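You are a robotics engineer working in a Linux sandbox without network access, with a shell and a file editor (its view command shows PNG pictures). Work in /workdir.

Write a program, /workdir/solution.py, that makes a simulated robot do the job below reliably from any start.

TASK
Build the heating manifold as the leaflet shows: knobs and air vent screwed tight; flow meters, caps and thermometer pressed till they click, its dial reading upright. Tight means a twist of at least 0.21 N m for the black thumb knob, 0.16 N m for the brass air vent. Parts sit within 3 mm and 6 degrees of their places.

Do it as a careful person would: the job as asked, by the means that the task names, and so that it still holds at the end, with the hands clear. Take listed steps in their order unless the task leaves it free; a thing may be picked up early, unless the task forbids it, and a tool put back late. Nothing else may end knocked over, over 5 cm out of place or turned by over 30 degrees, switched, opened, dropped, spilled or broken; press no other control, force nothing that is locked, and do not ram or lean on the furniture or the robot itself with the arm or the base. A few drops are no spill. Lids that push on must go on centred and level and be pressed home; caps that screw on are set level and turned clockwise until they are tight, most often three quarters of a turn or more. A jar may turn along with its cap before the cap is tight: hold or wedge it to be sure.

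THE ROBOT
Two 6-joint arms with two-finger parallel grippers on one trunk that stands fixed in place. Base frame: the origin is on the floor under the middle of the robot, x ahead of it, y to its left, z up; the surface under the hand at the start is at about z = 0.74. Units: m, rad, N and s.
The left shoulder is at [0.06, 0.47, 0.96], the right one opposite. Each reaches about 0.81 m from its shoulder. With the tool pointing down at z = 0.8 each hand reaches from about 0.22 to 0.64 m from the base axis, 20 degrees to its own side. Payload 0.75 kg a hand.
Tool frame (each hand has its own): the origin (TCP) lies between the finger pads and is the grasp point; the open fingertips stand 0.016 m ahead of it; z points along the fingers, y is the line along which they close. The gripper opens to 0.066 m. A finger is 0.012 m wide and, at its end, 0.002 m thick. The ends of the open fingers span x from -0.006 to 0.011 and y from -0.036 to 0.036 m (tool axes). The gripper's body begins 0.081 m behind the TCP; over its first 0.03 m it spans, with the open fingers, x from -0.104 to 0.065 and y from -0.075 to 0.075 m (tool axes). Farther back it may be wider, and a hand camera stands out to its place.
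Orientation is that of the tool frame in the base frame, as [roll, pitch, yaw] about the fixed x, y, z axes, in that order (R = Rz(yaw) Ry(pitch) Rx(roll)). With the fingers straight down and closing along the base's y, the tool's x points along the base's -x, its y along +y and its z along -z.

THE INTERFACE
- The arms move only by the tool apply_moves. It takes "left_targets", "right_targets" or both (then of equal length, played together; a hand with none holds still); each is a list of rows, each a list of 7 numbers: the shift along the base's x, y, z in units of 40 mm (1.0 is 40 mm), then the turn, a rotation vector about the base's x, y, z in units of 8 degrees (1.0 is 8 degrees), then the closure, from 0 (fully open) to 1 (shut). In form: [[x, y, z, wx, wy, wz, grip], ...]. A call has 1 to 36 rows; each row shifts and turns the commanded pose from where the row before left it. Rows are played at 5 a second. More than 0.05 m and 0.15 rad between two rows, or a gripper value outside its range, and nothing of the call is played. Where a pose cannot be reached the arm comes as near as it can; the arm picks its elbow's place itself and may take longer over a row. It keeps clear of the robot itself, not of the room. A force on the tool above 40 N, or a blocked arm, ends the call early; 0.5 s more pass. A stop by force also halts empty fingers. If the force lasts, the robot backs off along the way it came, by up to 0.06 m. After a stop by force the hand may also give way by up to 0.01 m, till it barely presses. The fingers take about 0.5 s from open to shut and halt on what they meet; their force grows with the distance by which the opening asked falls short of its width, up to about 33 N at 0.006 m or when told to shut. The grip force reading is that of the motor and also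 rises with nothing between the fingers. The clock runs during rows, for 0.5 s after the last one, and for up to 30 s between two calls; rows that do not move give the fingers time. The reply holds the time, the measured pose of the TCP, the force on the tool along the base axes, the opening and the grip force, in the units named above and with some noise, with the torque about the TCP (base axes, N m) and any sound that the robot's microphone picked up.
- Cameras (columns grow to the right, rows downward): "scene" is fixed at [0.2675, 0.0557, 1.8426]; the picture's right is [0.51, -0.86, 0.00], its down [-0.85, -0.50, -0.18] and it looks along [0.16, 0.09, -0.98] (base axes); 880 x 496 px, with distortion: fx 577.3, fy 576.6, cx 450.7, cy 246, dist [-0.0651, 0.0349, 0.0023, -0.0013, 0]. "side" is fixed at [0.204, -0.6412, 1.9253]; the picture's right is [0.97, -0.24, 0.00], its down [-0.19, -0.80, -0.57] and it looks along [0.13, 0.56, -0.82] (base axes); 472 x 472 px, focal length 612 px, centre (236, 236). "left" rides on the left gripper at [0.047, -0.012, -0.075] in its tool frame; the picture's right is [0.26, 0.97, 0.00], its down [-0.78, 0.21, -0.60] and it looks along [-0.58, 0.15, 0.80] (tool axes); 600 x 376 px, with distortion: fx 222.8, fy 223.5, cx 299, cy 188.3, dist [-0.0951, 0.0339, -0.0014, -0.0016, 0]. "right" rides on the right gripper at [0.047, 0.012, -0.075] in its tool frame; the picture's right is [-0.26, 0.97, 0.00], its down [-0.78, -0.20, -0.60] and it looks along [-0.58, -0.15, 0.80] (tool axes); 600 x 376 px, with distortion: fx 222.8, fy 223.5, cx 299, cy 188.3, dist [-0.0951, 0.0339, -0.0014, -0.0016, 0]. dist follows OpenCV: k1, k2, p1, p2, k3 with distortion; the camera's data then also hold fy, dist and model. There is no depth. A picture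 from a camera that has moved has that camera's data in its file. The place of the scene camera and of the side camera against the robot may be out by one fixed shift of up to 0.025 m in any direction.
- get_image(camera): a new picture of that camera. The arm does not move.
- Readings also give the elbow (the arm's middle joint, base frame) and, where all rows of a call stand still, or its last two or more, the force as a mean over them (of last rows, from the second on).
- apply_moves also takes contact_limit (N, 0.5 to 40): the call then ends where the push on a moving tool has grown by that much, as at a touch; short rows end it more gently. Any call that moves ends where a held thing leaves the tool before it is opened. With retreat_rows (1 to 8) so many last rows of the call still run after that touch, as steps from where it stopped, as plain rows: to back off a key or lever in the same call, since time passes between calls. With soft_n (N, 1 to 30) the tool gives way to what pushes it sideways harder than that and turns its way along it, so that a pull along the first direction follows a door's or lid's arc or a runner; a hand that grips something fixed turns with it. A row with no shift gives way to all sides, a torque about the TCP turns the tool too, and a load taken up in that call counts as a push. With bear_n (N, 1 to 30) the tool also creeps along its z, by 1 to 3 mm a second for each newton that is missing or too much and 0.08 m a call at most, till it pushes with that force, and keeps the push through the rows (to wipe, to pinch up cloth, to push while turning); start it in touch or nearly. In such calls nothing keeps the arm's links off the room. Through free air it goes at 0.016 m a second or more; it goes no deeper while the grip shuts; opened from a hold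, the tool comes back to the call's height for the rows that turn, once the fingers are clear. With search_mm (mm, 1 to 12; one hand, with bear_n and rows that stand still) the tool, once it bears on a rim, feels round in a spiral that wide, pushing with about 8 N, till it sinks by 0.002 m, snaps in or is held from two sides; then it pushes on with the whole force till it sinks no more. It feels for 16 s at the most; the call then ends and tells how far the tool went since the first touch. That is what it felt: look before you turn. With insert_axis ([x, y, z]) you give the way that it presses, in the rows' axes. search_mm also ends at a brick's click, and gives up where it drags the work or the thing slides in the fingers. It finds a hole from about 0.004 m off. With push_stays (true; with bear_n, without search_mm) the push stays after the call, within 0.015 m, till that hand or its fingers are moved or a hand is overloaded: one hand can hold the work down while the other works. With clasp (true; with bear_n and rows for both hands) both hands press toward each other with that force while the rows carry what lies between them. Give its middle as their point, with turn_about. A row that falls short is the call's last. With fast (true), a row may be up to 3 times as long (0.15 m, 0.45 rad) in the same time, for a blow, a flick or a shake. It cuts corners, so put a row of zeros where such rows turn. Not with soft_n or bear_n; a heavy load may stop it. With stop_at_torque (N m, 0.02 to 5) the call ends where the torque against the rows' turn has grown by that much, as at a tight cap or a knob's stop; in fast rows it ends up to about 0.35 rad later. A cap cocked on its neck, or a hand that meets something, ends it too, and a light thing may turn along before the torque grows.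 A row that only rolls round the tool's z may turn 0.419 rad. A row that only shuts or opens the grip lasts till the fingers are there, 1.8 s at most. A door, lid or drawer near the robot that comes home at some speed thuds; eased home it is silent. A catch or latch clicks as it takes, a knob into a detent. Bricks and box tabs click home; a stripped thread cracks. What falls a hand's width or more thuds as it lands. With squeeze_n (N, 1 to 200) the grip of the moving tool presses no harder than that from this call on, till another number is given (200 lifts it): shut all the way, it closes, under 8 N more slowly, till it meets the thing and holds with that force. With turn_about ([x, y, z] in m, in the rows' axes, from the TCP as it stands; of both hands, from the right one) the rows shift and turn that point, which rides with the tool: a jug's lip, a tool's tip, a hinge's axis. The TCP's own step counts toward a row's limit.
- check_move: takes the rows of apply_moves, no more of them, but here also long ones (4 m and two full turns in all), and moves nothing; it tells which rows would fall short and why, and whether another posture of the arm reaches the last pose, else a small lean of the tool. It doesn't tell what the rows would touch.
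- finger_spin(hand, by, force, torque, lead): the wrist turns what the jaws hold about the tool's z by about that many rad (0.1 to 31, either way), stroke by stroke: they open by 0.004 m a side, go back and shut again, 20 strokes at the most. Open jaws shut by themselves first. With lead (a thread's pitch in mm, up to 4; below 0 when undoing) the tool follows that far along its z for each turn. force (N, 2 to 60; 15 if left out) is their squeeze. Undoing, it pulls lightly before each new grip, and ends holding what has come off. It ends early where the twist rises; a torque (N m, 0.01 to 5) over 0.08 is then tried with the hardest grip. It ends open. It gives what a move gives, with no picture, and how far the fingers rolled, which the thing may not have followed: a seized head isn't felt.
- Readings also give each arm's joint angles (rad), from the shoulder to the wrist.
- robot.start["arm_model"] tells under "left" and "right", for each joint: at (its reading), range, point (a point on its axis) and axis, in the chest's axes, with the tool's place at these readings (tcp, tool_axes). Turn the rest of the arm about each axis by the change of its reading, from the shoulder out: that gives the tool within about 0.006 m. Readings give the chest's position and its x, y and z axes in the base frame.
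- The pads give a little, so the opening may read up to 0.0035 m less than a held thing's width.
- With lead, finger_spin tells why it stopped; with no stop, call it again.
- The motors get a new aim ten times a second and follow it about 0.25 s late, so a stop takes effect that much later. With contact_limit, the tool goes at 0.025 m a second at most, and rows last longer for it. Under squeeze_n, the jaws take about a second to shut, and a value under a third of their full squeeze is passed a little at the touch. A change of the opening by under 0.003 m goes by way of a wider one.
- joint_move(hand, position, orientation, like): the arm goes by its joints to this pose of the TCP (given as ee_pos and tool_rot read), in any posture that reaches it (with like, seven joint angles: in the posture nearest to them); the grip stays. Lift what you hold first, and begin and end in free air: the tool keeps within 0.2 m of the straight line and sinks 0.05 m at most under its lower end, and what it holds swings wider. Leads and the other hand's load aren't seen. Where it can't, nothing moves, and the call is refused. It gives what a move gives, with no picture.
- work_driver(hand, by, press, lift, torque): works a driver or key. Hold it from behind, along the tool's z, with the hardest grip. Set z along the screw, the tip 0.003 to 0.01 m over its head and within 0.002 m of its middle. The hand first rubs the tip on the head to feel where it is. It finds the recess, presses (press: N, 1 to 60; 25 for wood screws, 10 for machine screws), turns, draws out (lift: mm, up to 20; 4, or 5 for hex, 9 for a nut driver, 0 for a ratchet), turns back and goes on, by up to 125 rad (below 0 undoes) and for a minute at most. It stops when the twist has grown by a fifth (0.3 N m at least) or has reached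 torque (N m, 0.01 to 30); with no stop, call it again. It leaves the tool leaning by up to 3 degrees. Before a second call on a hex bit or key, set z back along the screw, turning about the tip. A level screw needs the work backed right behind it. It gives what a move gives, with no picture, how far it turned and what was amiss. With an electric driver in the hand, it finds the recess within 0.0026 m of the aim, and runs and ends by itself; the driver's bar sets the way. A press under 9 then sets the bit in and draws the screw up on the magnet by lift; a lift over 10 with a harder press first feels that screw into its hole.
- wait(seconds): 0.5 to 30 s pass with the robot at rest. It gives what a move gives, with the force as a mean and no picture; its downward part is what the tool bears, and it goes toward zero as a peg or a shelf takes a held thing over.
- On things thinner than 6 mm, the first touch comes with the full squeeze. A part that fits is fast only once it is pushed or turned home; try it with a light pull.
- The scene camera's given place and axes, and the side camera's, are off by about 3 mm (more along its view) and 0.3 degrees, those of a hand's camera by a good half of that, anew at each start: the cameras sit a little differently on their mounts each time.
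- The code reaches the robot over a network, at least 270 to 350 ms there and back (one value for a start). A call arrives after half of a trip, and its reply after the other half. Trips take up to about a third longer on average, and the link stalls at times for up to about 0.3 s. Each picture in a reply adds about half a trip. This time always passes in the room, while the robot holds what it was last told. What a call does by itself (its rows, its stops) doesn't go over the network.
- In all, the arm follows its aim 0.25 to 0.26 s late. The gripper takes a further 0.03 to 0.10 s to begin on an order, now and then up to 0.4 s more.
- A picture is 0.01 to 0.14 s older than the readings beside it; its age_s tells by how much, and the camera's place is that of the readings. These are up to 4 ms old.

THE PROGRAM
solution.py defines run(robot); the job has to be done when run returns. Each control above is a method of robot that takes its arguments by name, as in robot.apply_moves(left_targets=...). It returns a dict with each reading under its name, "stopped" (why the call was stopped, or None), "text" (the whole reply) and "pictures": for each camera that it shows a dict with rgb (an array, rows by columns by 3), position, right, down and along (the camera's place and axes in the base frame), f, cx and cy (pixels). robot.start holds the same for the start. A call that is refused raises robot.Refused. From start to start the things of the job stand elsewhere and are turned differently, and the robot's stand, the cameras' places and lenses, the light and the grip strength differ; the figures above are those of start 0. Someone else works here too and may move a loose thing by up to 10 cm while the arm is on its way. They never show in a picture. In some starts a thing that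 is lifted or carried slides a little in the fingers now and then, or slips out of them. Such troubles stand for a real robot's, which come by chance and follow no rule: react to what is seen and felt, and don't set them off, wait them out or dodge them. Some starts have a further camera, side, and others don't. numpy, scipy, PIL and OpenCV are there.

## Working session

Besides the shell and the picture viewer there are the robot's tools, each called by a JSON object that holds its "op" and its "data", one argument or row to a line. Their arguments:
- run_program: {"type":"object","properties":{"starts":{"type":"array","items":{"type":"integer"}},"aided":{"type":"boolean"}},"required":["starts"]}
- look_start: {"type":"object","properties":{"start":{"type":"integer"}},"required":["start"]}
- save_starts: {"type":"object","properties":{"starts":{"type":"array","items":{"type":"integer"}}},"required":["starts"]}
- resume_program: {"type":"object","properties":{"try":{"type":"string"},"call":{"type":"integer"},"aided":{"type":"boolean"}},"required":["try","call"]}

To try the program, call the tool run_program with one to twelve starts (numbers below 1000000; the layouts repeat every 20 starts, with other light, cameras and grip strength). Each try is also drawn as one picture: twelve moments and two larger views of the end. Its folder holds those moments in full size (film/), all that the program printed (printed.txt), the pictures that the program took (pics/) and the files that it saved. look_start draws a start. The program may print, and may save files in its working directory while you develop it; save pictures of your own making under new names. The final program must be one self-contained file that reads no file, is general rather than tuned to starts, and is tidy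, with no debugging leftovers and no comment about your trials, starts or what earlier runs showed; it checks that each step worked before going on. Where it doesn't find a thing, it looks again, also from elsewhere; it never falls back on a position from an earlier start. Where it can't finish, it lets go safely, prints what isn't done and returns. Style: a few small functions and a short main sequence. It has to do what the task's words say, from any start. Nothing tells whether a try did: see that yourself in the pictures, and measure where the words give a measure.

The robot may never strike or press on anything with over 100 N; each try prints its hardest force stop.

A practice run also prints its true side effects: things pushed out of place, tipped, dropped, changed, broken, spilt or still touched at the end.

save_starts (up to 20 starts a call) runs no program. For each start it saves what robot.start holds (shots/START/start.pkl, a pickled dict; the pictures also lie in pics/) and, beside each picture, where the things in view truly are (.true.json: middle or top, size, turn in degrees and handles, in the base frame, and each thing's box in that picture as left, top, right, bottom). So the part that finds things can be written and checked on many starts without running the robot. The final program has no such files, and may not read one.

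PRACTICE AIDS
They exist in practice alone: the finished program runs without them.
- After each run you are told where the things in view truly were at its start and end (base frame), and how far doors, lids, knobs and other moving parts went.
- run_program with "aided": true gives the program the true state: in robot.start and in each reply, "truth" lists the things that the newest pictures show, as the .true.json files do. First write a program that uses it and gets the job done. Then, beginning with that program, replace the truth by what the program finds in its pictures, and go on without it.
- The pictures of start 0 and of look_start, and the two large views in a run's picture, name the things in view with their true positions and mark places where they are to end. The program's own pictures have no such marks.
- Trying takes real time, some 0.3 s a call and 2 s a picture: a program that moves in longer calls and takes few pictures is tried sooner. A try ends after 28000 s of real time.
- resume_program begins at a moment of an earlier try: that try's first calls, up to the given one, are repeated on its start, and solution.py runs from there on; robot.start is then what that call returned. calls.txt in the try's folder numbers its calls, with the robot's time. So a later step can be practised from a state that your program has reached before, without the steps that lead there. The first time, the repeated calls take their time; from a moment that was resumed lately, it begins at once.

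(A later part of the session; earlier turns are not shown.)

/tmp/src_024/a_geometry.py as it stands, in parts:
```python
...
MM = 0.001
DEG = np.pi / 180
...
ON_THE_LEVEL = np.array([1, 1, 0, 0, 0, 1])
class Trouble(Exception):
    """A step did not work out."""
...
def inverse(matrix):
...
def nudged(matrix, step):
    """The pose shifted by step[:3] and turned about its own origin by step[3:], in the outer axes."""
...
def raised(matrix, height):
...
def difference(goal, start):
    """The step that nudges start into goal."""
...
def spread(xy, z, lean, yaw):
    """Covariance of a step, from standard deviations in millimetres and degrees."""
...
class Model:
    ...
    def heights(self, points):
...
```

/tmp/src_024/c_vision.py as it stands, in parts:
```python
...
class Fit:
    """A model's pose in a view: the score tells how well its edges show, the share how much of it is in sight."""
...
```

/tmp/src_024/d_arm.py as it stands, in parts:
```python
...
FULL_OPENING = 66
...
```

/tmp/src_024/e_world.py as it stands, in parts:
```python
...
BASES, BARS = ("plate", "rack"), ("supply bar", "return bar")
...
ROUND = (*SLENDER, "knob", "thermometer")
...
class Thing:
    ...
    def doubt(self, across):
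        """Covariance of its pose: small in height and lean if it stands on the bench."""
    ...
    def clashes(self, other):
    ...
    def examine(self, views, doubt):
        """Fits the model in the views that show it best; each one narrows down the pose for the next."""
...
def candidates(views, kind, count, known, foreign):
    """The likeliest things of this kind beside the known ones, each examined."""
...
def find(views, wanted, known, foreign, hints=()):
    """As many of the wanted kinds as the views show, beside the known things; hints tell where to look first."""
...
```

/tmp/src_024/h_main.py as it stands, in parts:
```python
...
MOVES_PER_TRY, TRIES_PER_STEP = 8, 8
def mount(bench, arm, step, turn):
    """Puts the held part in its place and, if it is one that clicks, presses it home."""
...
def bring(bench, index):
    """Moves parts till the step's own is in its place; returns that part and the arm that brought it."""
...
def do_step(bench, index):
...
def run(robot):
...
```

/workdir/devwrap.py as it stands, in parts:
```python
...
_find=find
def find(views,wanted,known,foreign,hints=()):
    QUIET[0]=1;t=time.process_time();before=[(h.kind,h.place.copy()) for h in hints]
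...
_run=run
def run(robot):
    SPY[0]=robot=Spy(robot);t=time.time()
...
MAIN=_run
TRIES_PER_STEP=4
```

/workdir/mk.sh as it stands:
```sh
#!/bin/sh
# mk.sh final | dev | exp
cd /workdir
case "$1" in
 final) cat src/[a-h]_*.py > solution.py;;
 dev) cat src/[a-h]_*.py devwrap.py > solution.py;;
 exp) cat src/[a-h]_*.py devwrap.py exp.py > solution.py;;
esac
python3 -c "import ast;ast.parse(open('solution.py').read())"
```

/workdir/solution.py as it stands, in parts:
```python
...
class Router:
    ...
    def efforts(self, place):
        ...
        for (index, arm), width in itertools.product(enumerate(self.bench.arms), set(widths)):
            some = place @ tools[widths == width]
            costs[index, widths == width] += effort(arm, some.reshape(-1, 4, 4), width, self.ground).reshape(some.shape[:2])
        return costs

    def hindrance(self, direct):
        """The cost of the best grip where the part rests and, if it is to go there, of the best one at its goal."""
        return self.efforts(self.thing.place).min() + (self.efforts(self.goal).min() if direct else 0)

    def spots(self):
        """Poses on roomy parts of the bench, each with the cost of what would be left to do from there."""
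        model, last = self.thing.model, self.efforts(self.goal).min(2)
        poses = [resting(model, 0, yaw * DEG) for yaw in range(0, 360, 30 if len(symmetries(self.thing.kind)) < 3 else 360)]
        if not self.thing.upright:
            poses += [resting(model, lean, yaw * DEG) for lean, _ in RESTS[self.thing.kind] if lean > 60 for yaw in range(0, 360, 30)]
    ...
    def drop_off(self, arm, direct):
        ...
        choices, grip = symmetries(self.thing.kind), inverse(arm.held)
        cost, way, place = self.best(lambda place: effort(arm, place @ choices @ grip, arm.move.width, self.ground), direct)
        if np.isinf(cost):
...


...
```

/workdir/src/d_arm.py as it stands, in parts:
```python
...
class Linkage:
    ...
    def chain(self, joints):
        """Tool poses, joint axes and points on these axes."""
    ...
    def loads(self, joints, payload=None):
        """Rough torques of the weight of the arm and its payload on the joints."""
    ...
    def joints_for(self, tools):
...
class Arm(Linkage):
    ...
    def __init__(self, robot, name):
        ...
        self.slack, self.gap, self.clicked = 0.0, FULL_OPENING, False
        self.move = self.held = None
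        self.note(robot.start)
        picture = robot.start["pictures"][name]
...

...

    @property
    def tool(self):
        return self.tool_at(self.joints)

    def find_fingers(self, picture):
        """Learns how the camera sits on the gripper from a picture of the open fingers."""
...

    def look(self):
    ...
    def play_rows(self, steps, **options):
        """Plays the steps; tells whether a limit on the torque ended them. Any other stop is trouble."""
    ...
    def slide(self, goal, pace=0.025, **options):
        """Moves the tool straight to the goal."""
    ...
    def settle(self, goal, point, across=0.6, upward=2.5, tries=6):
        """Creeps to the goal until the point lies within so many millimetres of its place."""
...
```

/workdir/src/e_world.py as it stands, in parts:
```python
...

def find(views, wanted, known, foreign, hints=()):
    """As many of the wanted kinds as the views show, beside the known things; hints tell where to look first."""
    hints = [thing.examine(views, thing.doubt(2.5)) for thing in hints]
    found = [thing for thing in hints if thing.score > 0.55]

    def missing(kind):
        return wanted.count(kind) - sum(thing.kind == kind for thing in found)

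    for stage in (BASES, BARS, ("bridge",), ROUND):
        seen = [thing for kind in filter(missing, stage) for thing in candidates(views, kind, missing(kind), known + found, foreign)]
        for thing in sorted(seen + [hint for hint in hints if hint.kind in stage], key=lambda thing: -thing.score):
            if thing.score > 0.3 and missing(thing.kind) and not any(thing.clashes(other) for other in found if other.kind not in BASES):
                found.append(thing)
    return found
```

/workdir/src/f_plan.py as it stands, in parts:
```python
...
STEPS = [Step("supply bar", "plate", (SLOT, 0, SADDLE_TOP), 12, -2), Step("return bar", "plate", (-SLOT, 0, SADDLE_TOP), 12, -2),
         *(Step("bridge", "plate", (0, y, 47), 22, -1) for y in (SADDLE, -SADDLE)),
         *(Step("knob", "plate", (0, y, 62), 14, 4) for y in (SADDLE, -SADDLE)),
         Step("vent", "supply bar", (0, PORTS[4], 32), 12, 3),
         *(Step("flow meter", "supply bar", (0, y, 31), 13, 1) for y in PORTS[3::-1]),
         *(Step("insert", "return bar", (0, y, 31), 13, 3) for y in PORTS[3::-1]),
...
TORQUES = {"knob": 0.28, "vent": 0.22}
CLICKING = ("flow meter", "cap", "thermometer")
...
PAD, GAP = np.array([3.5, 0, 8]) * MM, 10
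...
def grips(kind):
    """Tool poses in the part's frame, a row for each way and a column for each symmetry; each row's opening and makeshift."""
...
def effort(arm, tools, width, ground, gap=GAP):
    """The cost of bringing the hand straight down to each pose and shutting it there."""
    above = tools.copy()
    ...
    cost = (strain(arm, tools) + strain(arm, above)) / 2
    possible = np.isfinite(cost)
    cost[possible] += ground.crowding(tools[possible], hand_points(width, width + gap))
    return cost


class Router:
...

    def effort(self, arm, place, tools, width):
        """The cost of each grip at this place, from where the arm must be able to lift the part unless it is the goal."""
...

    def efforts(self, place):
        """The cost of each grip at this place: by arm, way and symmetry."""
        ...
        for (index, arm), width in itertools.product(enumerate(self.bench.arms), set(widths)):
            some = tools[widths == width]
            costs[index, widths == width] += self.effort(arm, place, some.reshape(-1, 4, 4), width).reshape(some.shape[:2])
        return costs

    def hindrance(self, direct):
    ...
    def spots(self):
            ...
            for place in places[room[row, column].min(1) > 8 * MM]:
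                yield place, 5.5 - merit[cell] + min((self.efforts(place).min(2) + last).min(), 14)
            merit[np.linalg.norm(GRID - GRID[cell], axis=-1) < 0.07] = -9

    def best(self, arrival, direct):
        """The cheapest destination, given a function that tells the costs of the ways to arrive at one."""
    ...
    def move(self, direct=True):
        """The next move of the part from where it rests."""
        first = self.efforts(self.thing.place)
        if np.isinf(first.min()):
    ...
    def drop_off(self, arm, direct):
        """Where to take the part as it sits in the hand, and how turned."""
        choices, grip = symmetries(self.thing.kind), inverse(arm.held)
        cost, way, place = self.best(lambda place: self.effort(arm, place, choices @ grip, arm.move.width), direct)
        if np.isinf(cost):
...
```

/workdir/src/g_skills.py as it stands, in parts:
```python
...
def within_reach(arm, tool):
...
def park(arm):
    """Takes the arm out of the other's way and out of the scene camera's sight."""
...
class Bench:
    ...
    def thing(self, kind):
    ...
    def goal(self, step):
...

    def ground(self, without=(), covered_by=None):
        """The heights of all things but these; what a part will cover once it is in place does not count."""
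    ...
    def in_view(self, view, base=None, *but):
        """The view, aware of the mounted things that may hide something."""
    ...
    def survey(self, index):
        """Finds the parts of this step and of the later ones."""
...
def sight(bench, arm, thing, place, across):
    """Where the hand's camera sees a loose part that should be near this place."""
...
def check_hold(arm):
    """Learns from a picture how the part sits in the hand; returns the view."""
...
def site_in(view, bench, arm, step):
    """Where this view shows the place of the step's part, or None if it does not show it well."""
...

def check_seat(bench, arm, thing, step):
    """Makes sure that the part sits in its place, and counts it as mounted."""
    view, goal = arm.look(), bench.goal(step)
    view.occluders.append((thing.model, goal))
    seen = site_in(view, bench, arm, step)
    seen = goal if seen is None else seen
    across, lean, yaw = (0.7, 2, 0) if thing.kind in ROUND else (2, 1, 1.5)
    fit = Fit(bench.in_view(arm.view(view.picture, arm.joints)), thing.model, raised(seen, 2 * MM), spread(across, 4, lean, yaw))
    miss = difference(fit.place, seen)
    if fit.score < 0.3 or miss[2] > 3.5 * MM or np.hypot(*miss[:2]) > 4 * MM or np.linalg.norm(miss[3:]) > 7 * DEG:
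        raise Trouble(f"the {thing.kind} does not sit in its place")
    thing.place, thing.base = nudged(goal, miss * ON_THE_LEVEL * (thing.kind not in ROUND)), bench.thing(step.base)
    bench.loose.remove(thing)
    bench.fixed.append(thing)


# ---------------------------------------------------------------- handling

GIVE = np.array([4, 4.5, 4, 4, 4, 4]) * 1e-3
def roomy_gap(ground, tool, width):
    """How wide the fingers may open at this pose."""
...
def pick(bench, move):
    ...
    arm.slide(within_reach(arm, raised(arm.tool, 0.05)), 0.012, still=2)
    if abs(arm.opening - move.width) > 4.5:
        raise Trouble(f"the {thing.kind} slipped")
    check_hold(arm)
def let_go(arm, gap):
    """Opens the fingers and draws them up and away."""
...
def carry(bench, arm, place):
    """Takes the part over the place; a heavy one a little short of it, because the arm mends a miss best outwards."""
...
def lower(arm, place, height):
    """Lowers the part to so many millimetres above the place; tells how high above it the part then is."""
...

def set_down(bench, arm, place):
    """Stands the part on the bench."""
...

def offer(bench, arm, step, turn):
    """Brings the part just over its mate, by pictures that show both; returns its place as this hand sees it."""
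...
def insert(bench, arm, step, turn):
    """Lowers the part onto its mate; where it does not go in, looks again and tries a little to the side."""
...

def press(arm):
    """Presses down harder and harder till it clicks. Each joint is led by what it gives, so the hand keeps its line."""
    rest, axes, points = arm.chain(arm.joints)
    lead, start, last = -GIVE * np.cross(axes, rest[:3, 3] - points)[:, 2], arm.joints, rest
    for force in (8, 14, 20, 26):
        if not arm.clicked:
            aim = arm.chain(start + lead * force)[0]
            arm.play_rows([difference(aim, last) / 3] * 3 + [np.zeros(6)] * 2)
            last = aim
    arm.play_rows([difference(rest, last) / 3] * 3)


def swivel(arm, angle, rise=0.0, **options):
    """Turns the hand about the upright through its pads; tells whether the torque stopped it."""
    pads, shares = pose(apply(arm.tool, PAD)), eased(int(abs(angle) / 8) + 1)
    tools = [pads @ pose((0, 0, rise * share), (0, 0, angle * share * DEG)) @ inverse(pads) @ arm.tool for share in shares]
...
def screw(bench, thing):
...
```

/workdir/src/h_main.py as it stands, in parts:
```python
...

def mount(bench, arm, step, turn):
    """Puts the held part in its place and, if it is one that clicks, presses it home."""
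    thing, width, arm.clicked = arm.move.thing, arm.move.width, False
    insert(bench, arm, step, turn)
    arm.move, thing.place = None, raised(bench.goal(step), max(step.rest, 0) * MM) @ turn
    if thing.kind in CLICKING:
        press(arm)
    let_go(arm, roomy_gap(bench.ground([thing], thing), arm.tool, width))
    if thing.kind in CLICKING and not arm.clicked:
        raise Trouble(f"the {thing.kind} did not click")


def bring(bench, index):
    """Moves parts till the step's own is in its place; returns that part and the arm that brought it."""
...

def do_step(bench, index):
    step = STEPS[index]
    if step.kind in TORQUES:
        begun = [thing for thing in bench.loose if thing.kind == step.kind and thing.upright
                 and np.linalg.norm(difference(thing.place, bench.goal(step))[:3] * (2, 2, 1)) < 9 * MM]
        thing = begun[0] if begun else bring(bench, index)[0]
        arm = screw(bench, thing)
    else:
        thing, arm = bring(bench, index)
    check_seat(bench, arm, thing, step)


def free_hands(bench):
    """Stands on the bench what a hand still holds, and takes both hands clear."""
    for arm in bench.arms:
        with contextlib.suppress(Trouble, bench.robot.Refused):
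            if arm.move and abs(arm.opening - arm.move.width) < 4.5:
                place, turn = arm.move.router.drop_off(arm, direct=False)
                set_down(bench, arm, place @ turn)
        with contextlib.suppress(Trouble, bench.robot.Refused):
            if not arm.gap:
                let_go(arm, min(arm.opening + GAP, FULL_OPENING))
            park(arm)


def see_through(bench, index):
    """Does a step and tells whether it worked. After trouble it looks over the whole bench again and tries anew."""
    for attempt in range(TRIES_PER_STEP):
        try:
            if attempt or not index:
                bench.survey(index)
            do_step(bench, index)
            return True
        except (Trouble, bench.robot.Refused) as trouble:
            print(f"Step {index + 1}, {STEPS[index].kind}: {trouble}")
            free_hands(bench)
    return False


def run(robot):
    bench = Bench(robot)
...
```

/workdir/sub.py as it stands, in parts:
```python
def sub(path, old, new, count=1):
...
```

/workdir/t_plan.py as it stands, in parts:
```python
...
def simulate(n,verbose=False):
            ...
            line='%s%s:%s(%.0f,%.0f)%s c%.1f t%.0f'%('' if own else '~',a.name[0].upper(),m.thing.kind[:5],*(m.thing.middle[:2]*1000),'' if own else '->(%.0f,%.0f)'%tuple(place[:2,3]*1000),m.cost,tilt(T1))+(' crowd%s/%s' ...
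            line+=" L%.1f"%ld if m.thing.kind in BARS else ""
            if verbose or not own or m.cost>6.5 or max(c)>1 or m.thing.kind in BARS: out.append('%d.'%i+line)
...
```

```bash
cd /workdir && cat > /tmp/e.py <<'E'
from sub import *
between('f','    def effort(self, arm, place, tools, width)','    def efforts(self','')
sub('f','''            some = tools[widths == width]
            costs[index, widths == width] += self.effort(arm, place, some.reshape(-1, 4, 4), width).reshape(some.shape[:2])
        return costs
''','''            some = place @ tools[widths == width]
            costs[index, widths == width] += effort(arm, some.reshape(-1, 4, 4), width, self.ground).reshape(some.shape[:2])
        return costs

    def lifts(self, place):
        """Like efforts, but a bar also costs where it is too heavy for the shoulder, most of all if that would have to rise."""
        costs = self.efforts(place)
        for index, arm in enumerate(self.bench.arms if self.thing.kind in BARS else ()):
            here, there = (arm.joints_for(end @ grips(self.thing.kind)[0]) for end in (place, self.goal))
            excess = np.abs(arm.loads(here, BAR_WEIGHT)[..., 1]) - SHOULDER_STRENGTH
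            costs[index] += np.interp(excess, (-1.2, -0.2, 0.5, 3), (0, 1.5, 15, 40)) * np.where(there[..., 1] > here[..., 1], 0.3, 1)
        return costs
''')
sub('f','self.best(lambda place: self.effort(arm, place, choices @ grip, arm.move.width), direct)','self.best(lambda place: effort(arm, place @ choices @ grip, arm.move.width, self.ground), direct)')
sub('f','min((self.efforts(place).min(2) + last).min(), 14)','min((self.lifts(place).min(2) + last).min(), 14)')
sub('f','first = self.efforts(self.thing.place)','first = self.lifts(self.thing.place)')
E
python3 - < /tmp/e.py; sed -i 's/line+=" L%.1f"%ld if/line+=" L%.1f q%.2f-%.2f"%(ld,a.joints_for(T0)[1],a.joints_for(T1)[1]) if/' t_plan.py; (python3 t_plan.py 121 138 > /tmp/o1 & python3 t_plan.py 133 125 > /tmp/o2; wait; cut -c1-330 /tmp/o1 /tmp/o2)
```

```text
121 moves 23 15s 0.~L:knob(601,40)->(286,-80) c5.2 t36 | 0.L:suppl(365,21) c8.4 t10 L15.1 q0.97-1.08 | 1.L:retur(220,52) c0.5 t10 L12.6 q0.66-0.82 | 2.~R:bridg(427,-162)->(314,32) c2.2 t10 | 3.~R:bridg(563,-103)->(314,32) c4.9 t18 | 6.stroke r [36, np.int64(100), 110]
138 moves 25 18s 0.~L:inser(671,122)->(332,-148) c6.7 t41 | 0.~L:cap(644,36)->(524,408) c8.4 t50 | 0.~L:suppl(414,-1)->(358,415) c8.1 t36 L14.0 q0.73-0.58 | 0.L:suppl(358,408) c1.8 t31 L7.9 q0.33-0.92 | 1.L:retur(299,50) c0.4 t18 L12.3 q0.56-0.84 | 2.~R:bridg(474,-198)->(346,-4) c2.4 t0 | 4.~R:knob(528,-167)->(346,-4) c2.2 t10 |
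133 moves 24 16s 0.~L:therm(630,134)->(334,432) c6.8 t18 | 0.~L:cap(658,41)->(662,266) c8.4 t50 | 0.L:suppl(391,91) c4.3 t25 L14.2 q0.91-1.09 | 1.L:retur(294,70) c0.3 t18 L11.8 q0.52-0.83 | 2.~R:bridg(292,-177)->(372,-6) c2.4 t0 | 4.~R:knob(491,-139)->(372,64) c2.3 t18 | 5.stroke r [36, np.int64(90), 100] | 6.stroke r [45, np.in
125 moves 22 13s 0.L:suppl(343,55) c0.7 t25 L12.3 q0.58-0.83 | 1.~L:bridg(391,3)->(338,56) c7.1 t10 crowd3.0/0.0 | 1.L:retur(264,-18) c1.3 t10 L13.9 q0.79-0.90 | 4.~R:knob(446,-282)->(324,54) c2.0 t10 | 6.stroke r [36, np.int64(100), 110]
```

```bash
cd /workdir && cat > /tmp/e.py <<'E'
from sub import *
between('e','def find(',None,'''def find(views, wanted, known, foreign, hints=()):
    """As many of the wanted kinds as the views show, beside the known things; hints tell where to look first."""
    hints, found = [thing.examine(views, thing.doubt(2.5)) for thing in hints], []

    def missing(kind):
        return wanted.count(kind) - sum(thing.kind == kind for thing in found)

    def admit(things, least):
        for thing in sorted(things, key=lambda thing: -thing.score):
            if thing.score > least and missing(thing.kind) and not any(thing.clashes(other) for other in found if other.kind not in BASES):
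                found.append(thing)

    admit(hints, 0.55)
    for stage in (BASES, BARS, ("bridge",), ROUND):
        seen = [thing for kind in filter(missing, stage) for thing in candidates(views, kind, missing(kind), known + found, foreign)]
        admit(seen + [hint for hint in hints if hint.kind in stage], 0.3)
    return found
''')
sub('d','''        self.move = self.held = None
''','''        self.move, self.held, self.mishaps = None, None, []
''')
sub('f','''    """The cost of bringing the hand straight down to each pose and shutting it there."""''','''    """The cost of bringing the hand straight down to each pose and shutting it there; more where that went wrong before."""''')
sub('f','''    possible = np.isfinite(cost)
''','''    for mishap in arm.mishaps:
        alike = (tools[:, :3, :3] * mishap[:3, :3]).sum((1, 2)) - 3
        cost += 2.5 * np.exp(3 * alike - np.sum(np.square((tools[:, :2, 3] - mishap[:2, 3]) / 0.025), axis=1))
    possible = np.isfinite(cost)
''')
sub('g','''    def ground(self, without''','''    def count_in(self, thing, step, offset=(0,) * 6):
        """Takes the part as mounted."""
        thing.place, thing.base = nudged(self.goal(step), offset), self.thing(step.base)
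        self.loose.remove(thing)
        self.fixed.append(thing)

    def ground(self, without''')
between('g','def check_seat(','# ---------------------------------------------------------------- handling','''def check_seat(bench, arm, thing, step):
    """Makes sure that the part sits in its place, if need be from farther off, and counts it as mounted."""
    goal, (across, lean, yaw) = bench.goal(step), (0.7, 2, 0) if thing.kind in ROUND else (2, 1, 1.5)
    for _ in range(3):
        view = arm.look()
        view.occluders.append((thing.model, goal))
        seen = site_in(view, bench, arm, step)
        seen = goal if seen is None else seen
        fit = Fit(bench.in_view(arm.view(view.picture, arm.joints)), thing.model, raised(seen, 2 * MM), spread(across, 4, lean, yaw))
        miss = difference(fit.place, seen)
        if fit.score > 0.3 and miss[2] < 3.5 * MM and np.hypot(*miss[:2]) < 4 * MM and np.linalg.norm(miss[3:]) < 7 * DEG:
            return bench.count_in(thing, step, miss * ON_THE_LEVEL * (thing.kind not in ROUND))
        arm.slide(within_reach(arm, raised(arm.tool, 0.02)), still=2)
    raise Trouble(f"the {thing.kind} does not sit in its place")


''')
between('h','def mount(','def bring(','''def mount(bench, arm, step, turn):
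    """Puts the held part in its place and, if it is one that clicks, presses it home."""
    thing, width, arm.clicked = arm.move.thing, arm.move.width, False
    insert(bench, arm, step, turn)
    arm.move, thing.place = None, raised(bench.goal(step), max(step.rest, 0) * MM) @ turn
    if thing.kind in CLICKING and press(arm):
        bench.count_in(thing, step)
    let_go(arm, roomy_gap(bench.ground([thing], thing), arm.tool, width))
    if thing.kind in CLICKING and not thing.base:
        raise Trouble(f"the {thing.kind} did not click")


''')
between('h','def do_step(','def run(','''def do_step(bench, index):
    step = STEPS[index]
    if step.kind in TORQUES:
        begun = [thing for thing in bench.loose if thing.kind == step.kind and thing.upright
                 and np.linalg.norm(difference(thing.place, bench.goal(step))[:3] * (2, 2, 1)) < 9 * MM]
        thing = begun[0] if begun else bring(bench, index)[0]
        arm = screw(bench, thing)
    else:
        thing, arm = bring(bench, index)
    if step.kind not in CLICKING:
        check_seat(bench, arm, thing, step)


def free_hands(bench):
    """Stands on the bench what a hand still holds, and takes both hands clear."""
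    for arm in bench.arms:
        for _ in range(2):
            with contextlib.suppress(Trouble, bench.robot.Refused):
                if arm.holds:
                    place, turn = arm.move.router.drop_off(arm, direct=False)
                    set_down(bench, arm, place @ turn)
        with contextlib.suppress(Trouble, bench.robot.Refused):
            if arm.holds:
                put_down_here(bench, arm)
        for _ in range(2):
            with contextlib.suppress(Trouble, bench.robot.Refused):
                if not arm.gap:
                    let_go(arm, min(arm.opening + GAP, FULL_OPENING))
                park(arm)


def see_through(bench, index):
    """Does a step and tells whether it worked. After trouble it looks over the whole bench again and tries anew."""
    for attempt in range(TRIES_PER_STEP):
        try:
            if attempt or not index:
                bench.survey(index)
            do_step(bench, index)
        except (Trouble, bench.robot.Refused) as trouble:
            print(f"Step {index + 1}, {STEPS[index].kind}: {trouble}")
            for arm in bench.arms:
                arm.mishaps.append(arm.tool)
            free_hands(bench)
        if sum(bool(thing.base) for thing in bench.fixed) > index:
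            return True
    return False


''')
sub('d','''    def find_fingers(''','''    @property
    def holds(self):
        return bool(self.move) and abs(self.opening - self.move.width) < 4.5

    def find_fingers(''')
sub('g','''    if abs(arm.opening - move.width) > 4.5:
        raise Trouble(f"the {thing.kind} slipped")''','''    if not arm.holds:
        raise Trouble(f"the {thing.kind} slipped")''')
between('g','def press(','def swivel(','''def press(arm):
    """Presses down harder and harder; tells whether it clicked. Each joint is led by what it gives, so the hand keeps its line."""
    rest, axes, points = arm.chain(arm.joints)
    lead, start, last = -GIVE * np.cross(axes, rest[:3, 3] - points)[:, 2], arm.joints, rest
    with contextlib.suppress(Trouble):
        for force in (8, 14, 20, 26):
            if not arm.clicked:
                aim = arm.chain(start + lead * force)[0]
                arm.play_rows([difference(aim, last) / 3] * 3 + [np.zeros(6)] * 2)
                last = aim
        arm.play_rows([difference(rest, last) / 3] * 3)
    return arm.clicked


''')
between('g','def set_down(','def offer(','''def touch_down(arm, place, heights):
    """Lowers the part through these heights above the place till something bears it."""
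    for height in heights:
        lag = lower(arm, place, height) - height
        if lag > 2.4:
            arm.slide(raised(arm.tool, lag * MM))
            return


def set_down(bench, arm, place):
    """Stands the part on the bench."""
    thing, width = arm.move.thing, arm.move.width
    carry(bench, arm, raised(place, 0.035))
    with contextlib.suppress(Trouble):
        check_hold(arm)
    arm.settle(raised(place, 0.012) @ inverse(arm.held), arm.held[:3, 3], across=2)
    touch_down(arm, place, range(4, -16, -3))
    thing.place = nudged(place, difference(arm.tool @ arm.held, place) * ON_THE_LEVEL)
    let_go(arm, roomy_gap(bench.ground([thing]), arm.tool, width))
    thing.place = nudged(thing.place, difference(sight(bench, arm, thing, thing.place, 2.5), thing.place) * ON_THE_LEVEL)


def put_down_here(arm):
    """Lowers the part onto whatever lies below it."""
    thing = arm.move.thing
    thing.place = arm.tool @ arm.held
    touch_down(arm, thing.place, range(-4, -200, -4))
    thing.place = arm.tool @ arm.held


''')
sub('h','put_down_here(bench, arm)','put_down_here(arm)')
E
python3 - < /tmp/e.py; sh mk.sh dev; python3 t_plan.py 122 | cut -c1-200
```

```text
122 moves 23 16s 0.~L:cap(601,-8)->(308,-188) c6.4 t44 | 0.L:suppl(311,11) c0.7 t25 L12.8 q0.63-0.85 | 1.L:retur(231,34) c0.1 t10 L11.9 q0.55-0.82 | 2.~R:bridg(593,-327)->(306,34) c2.1 t10 | 2.L:bridg
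```

```bash
cd /workdir && python3 - <<'E'
from sub import *
sub('g','if lag > 2.4:','if lag > -0.8 * heights.step:')
sub('g','range(-4, -200, -4)','range(-6, -200, -6)')
E
sed -i 's/^TRIES_PER_STEP=4/TRIES_PER_STEP=5/' devwrap.py; sed -i "s/extra=\[l for l in r\['text'\].split('\\\\n') if not l.startswith(('left_'/extra=[l[:150] for l in r['text'].split('\\\\n') if not l.startswith(('stopped','left_'/" devwrap.py; grep -n "extra=" devwrap.py; sh mk.sh dev; rm -rf /tmp/src_026; cp -r src /tmp/src_026
```

```text
23:                extra=[l[:150] for l in r['text'].split('\n') if not l.startswith(('stopped','left_','right_','clock','chest','left joints','right joints')) and 'so far' not in l]
```

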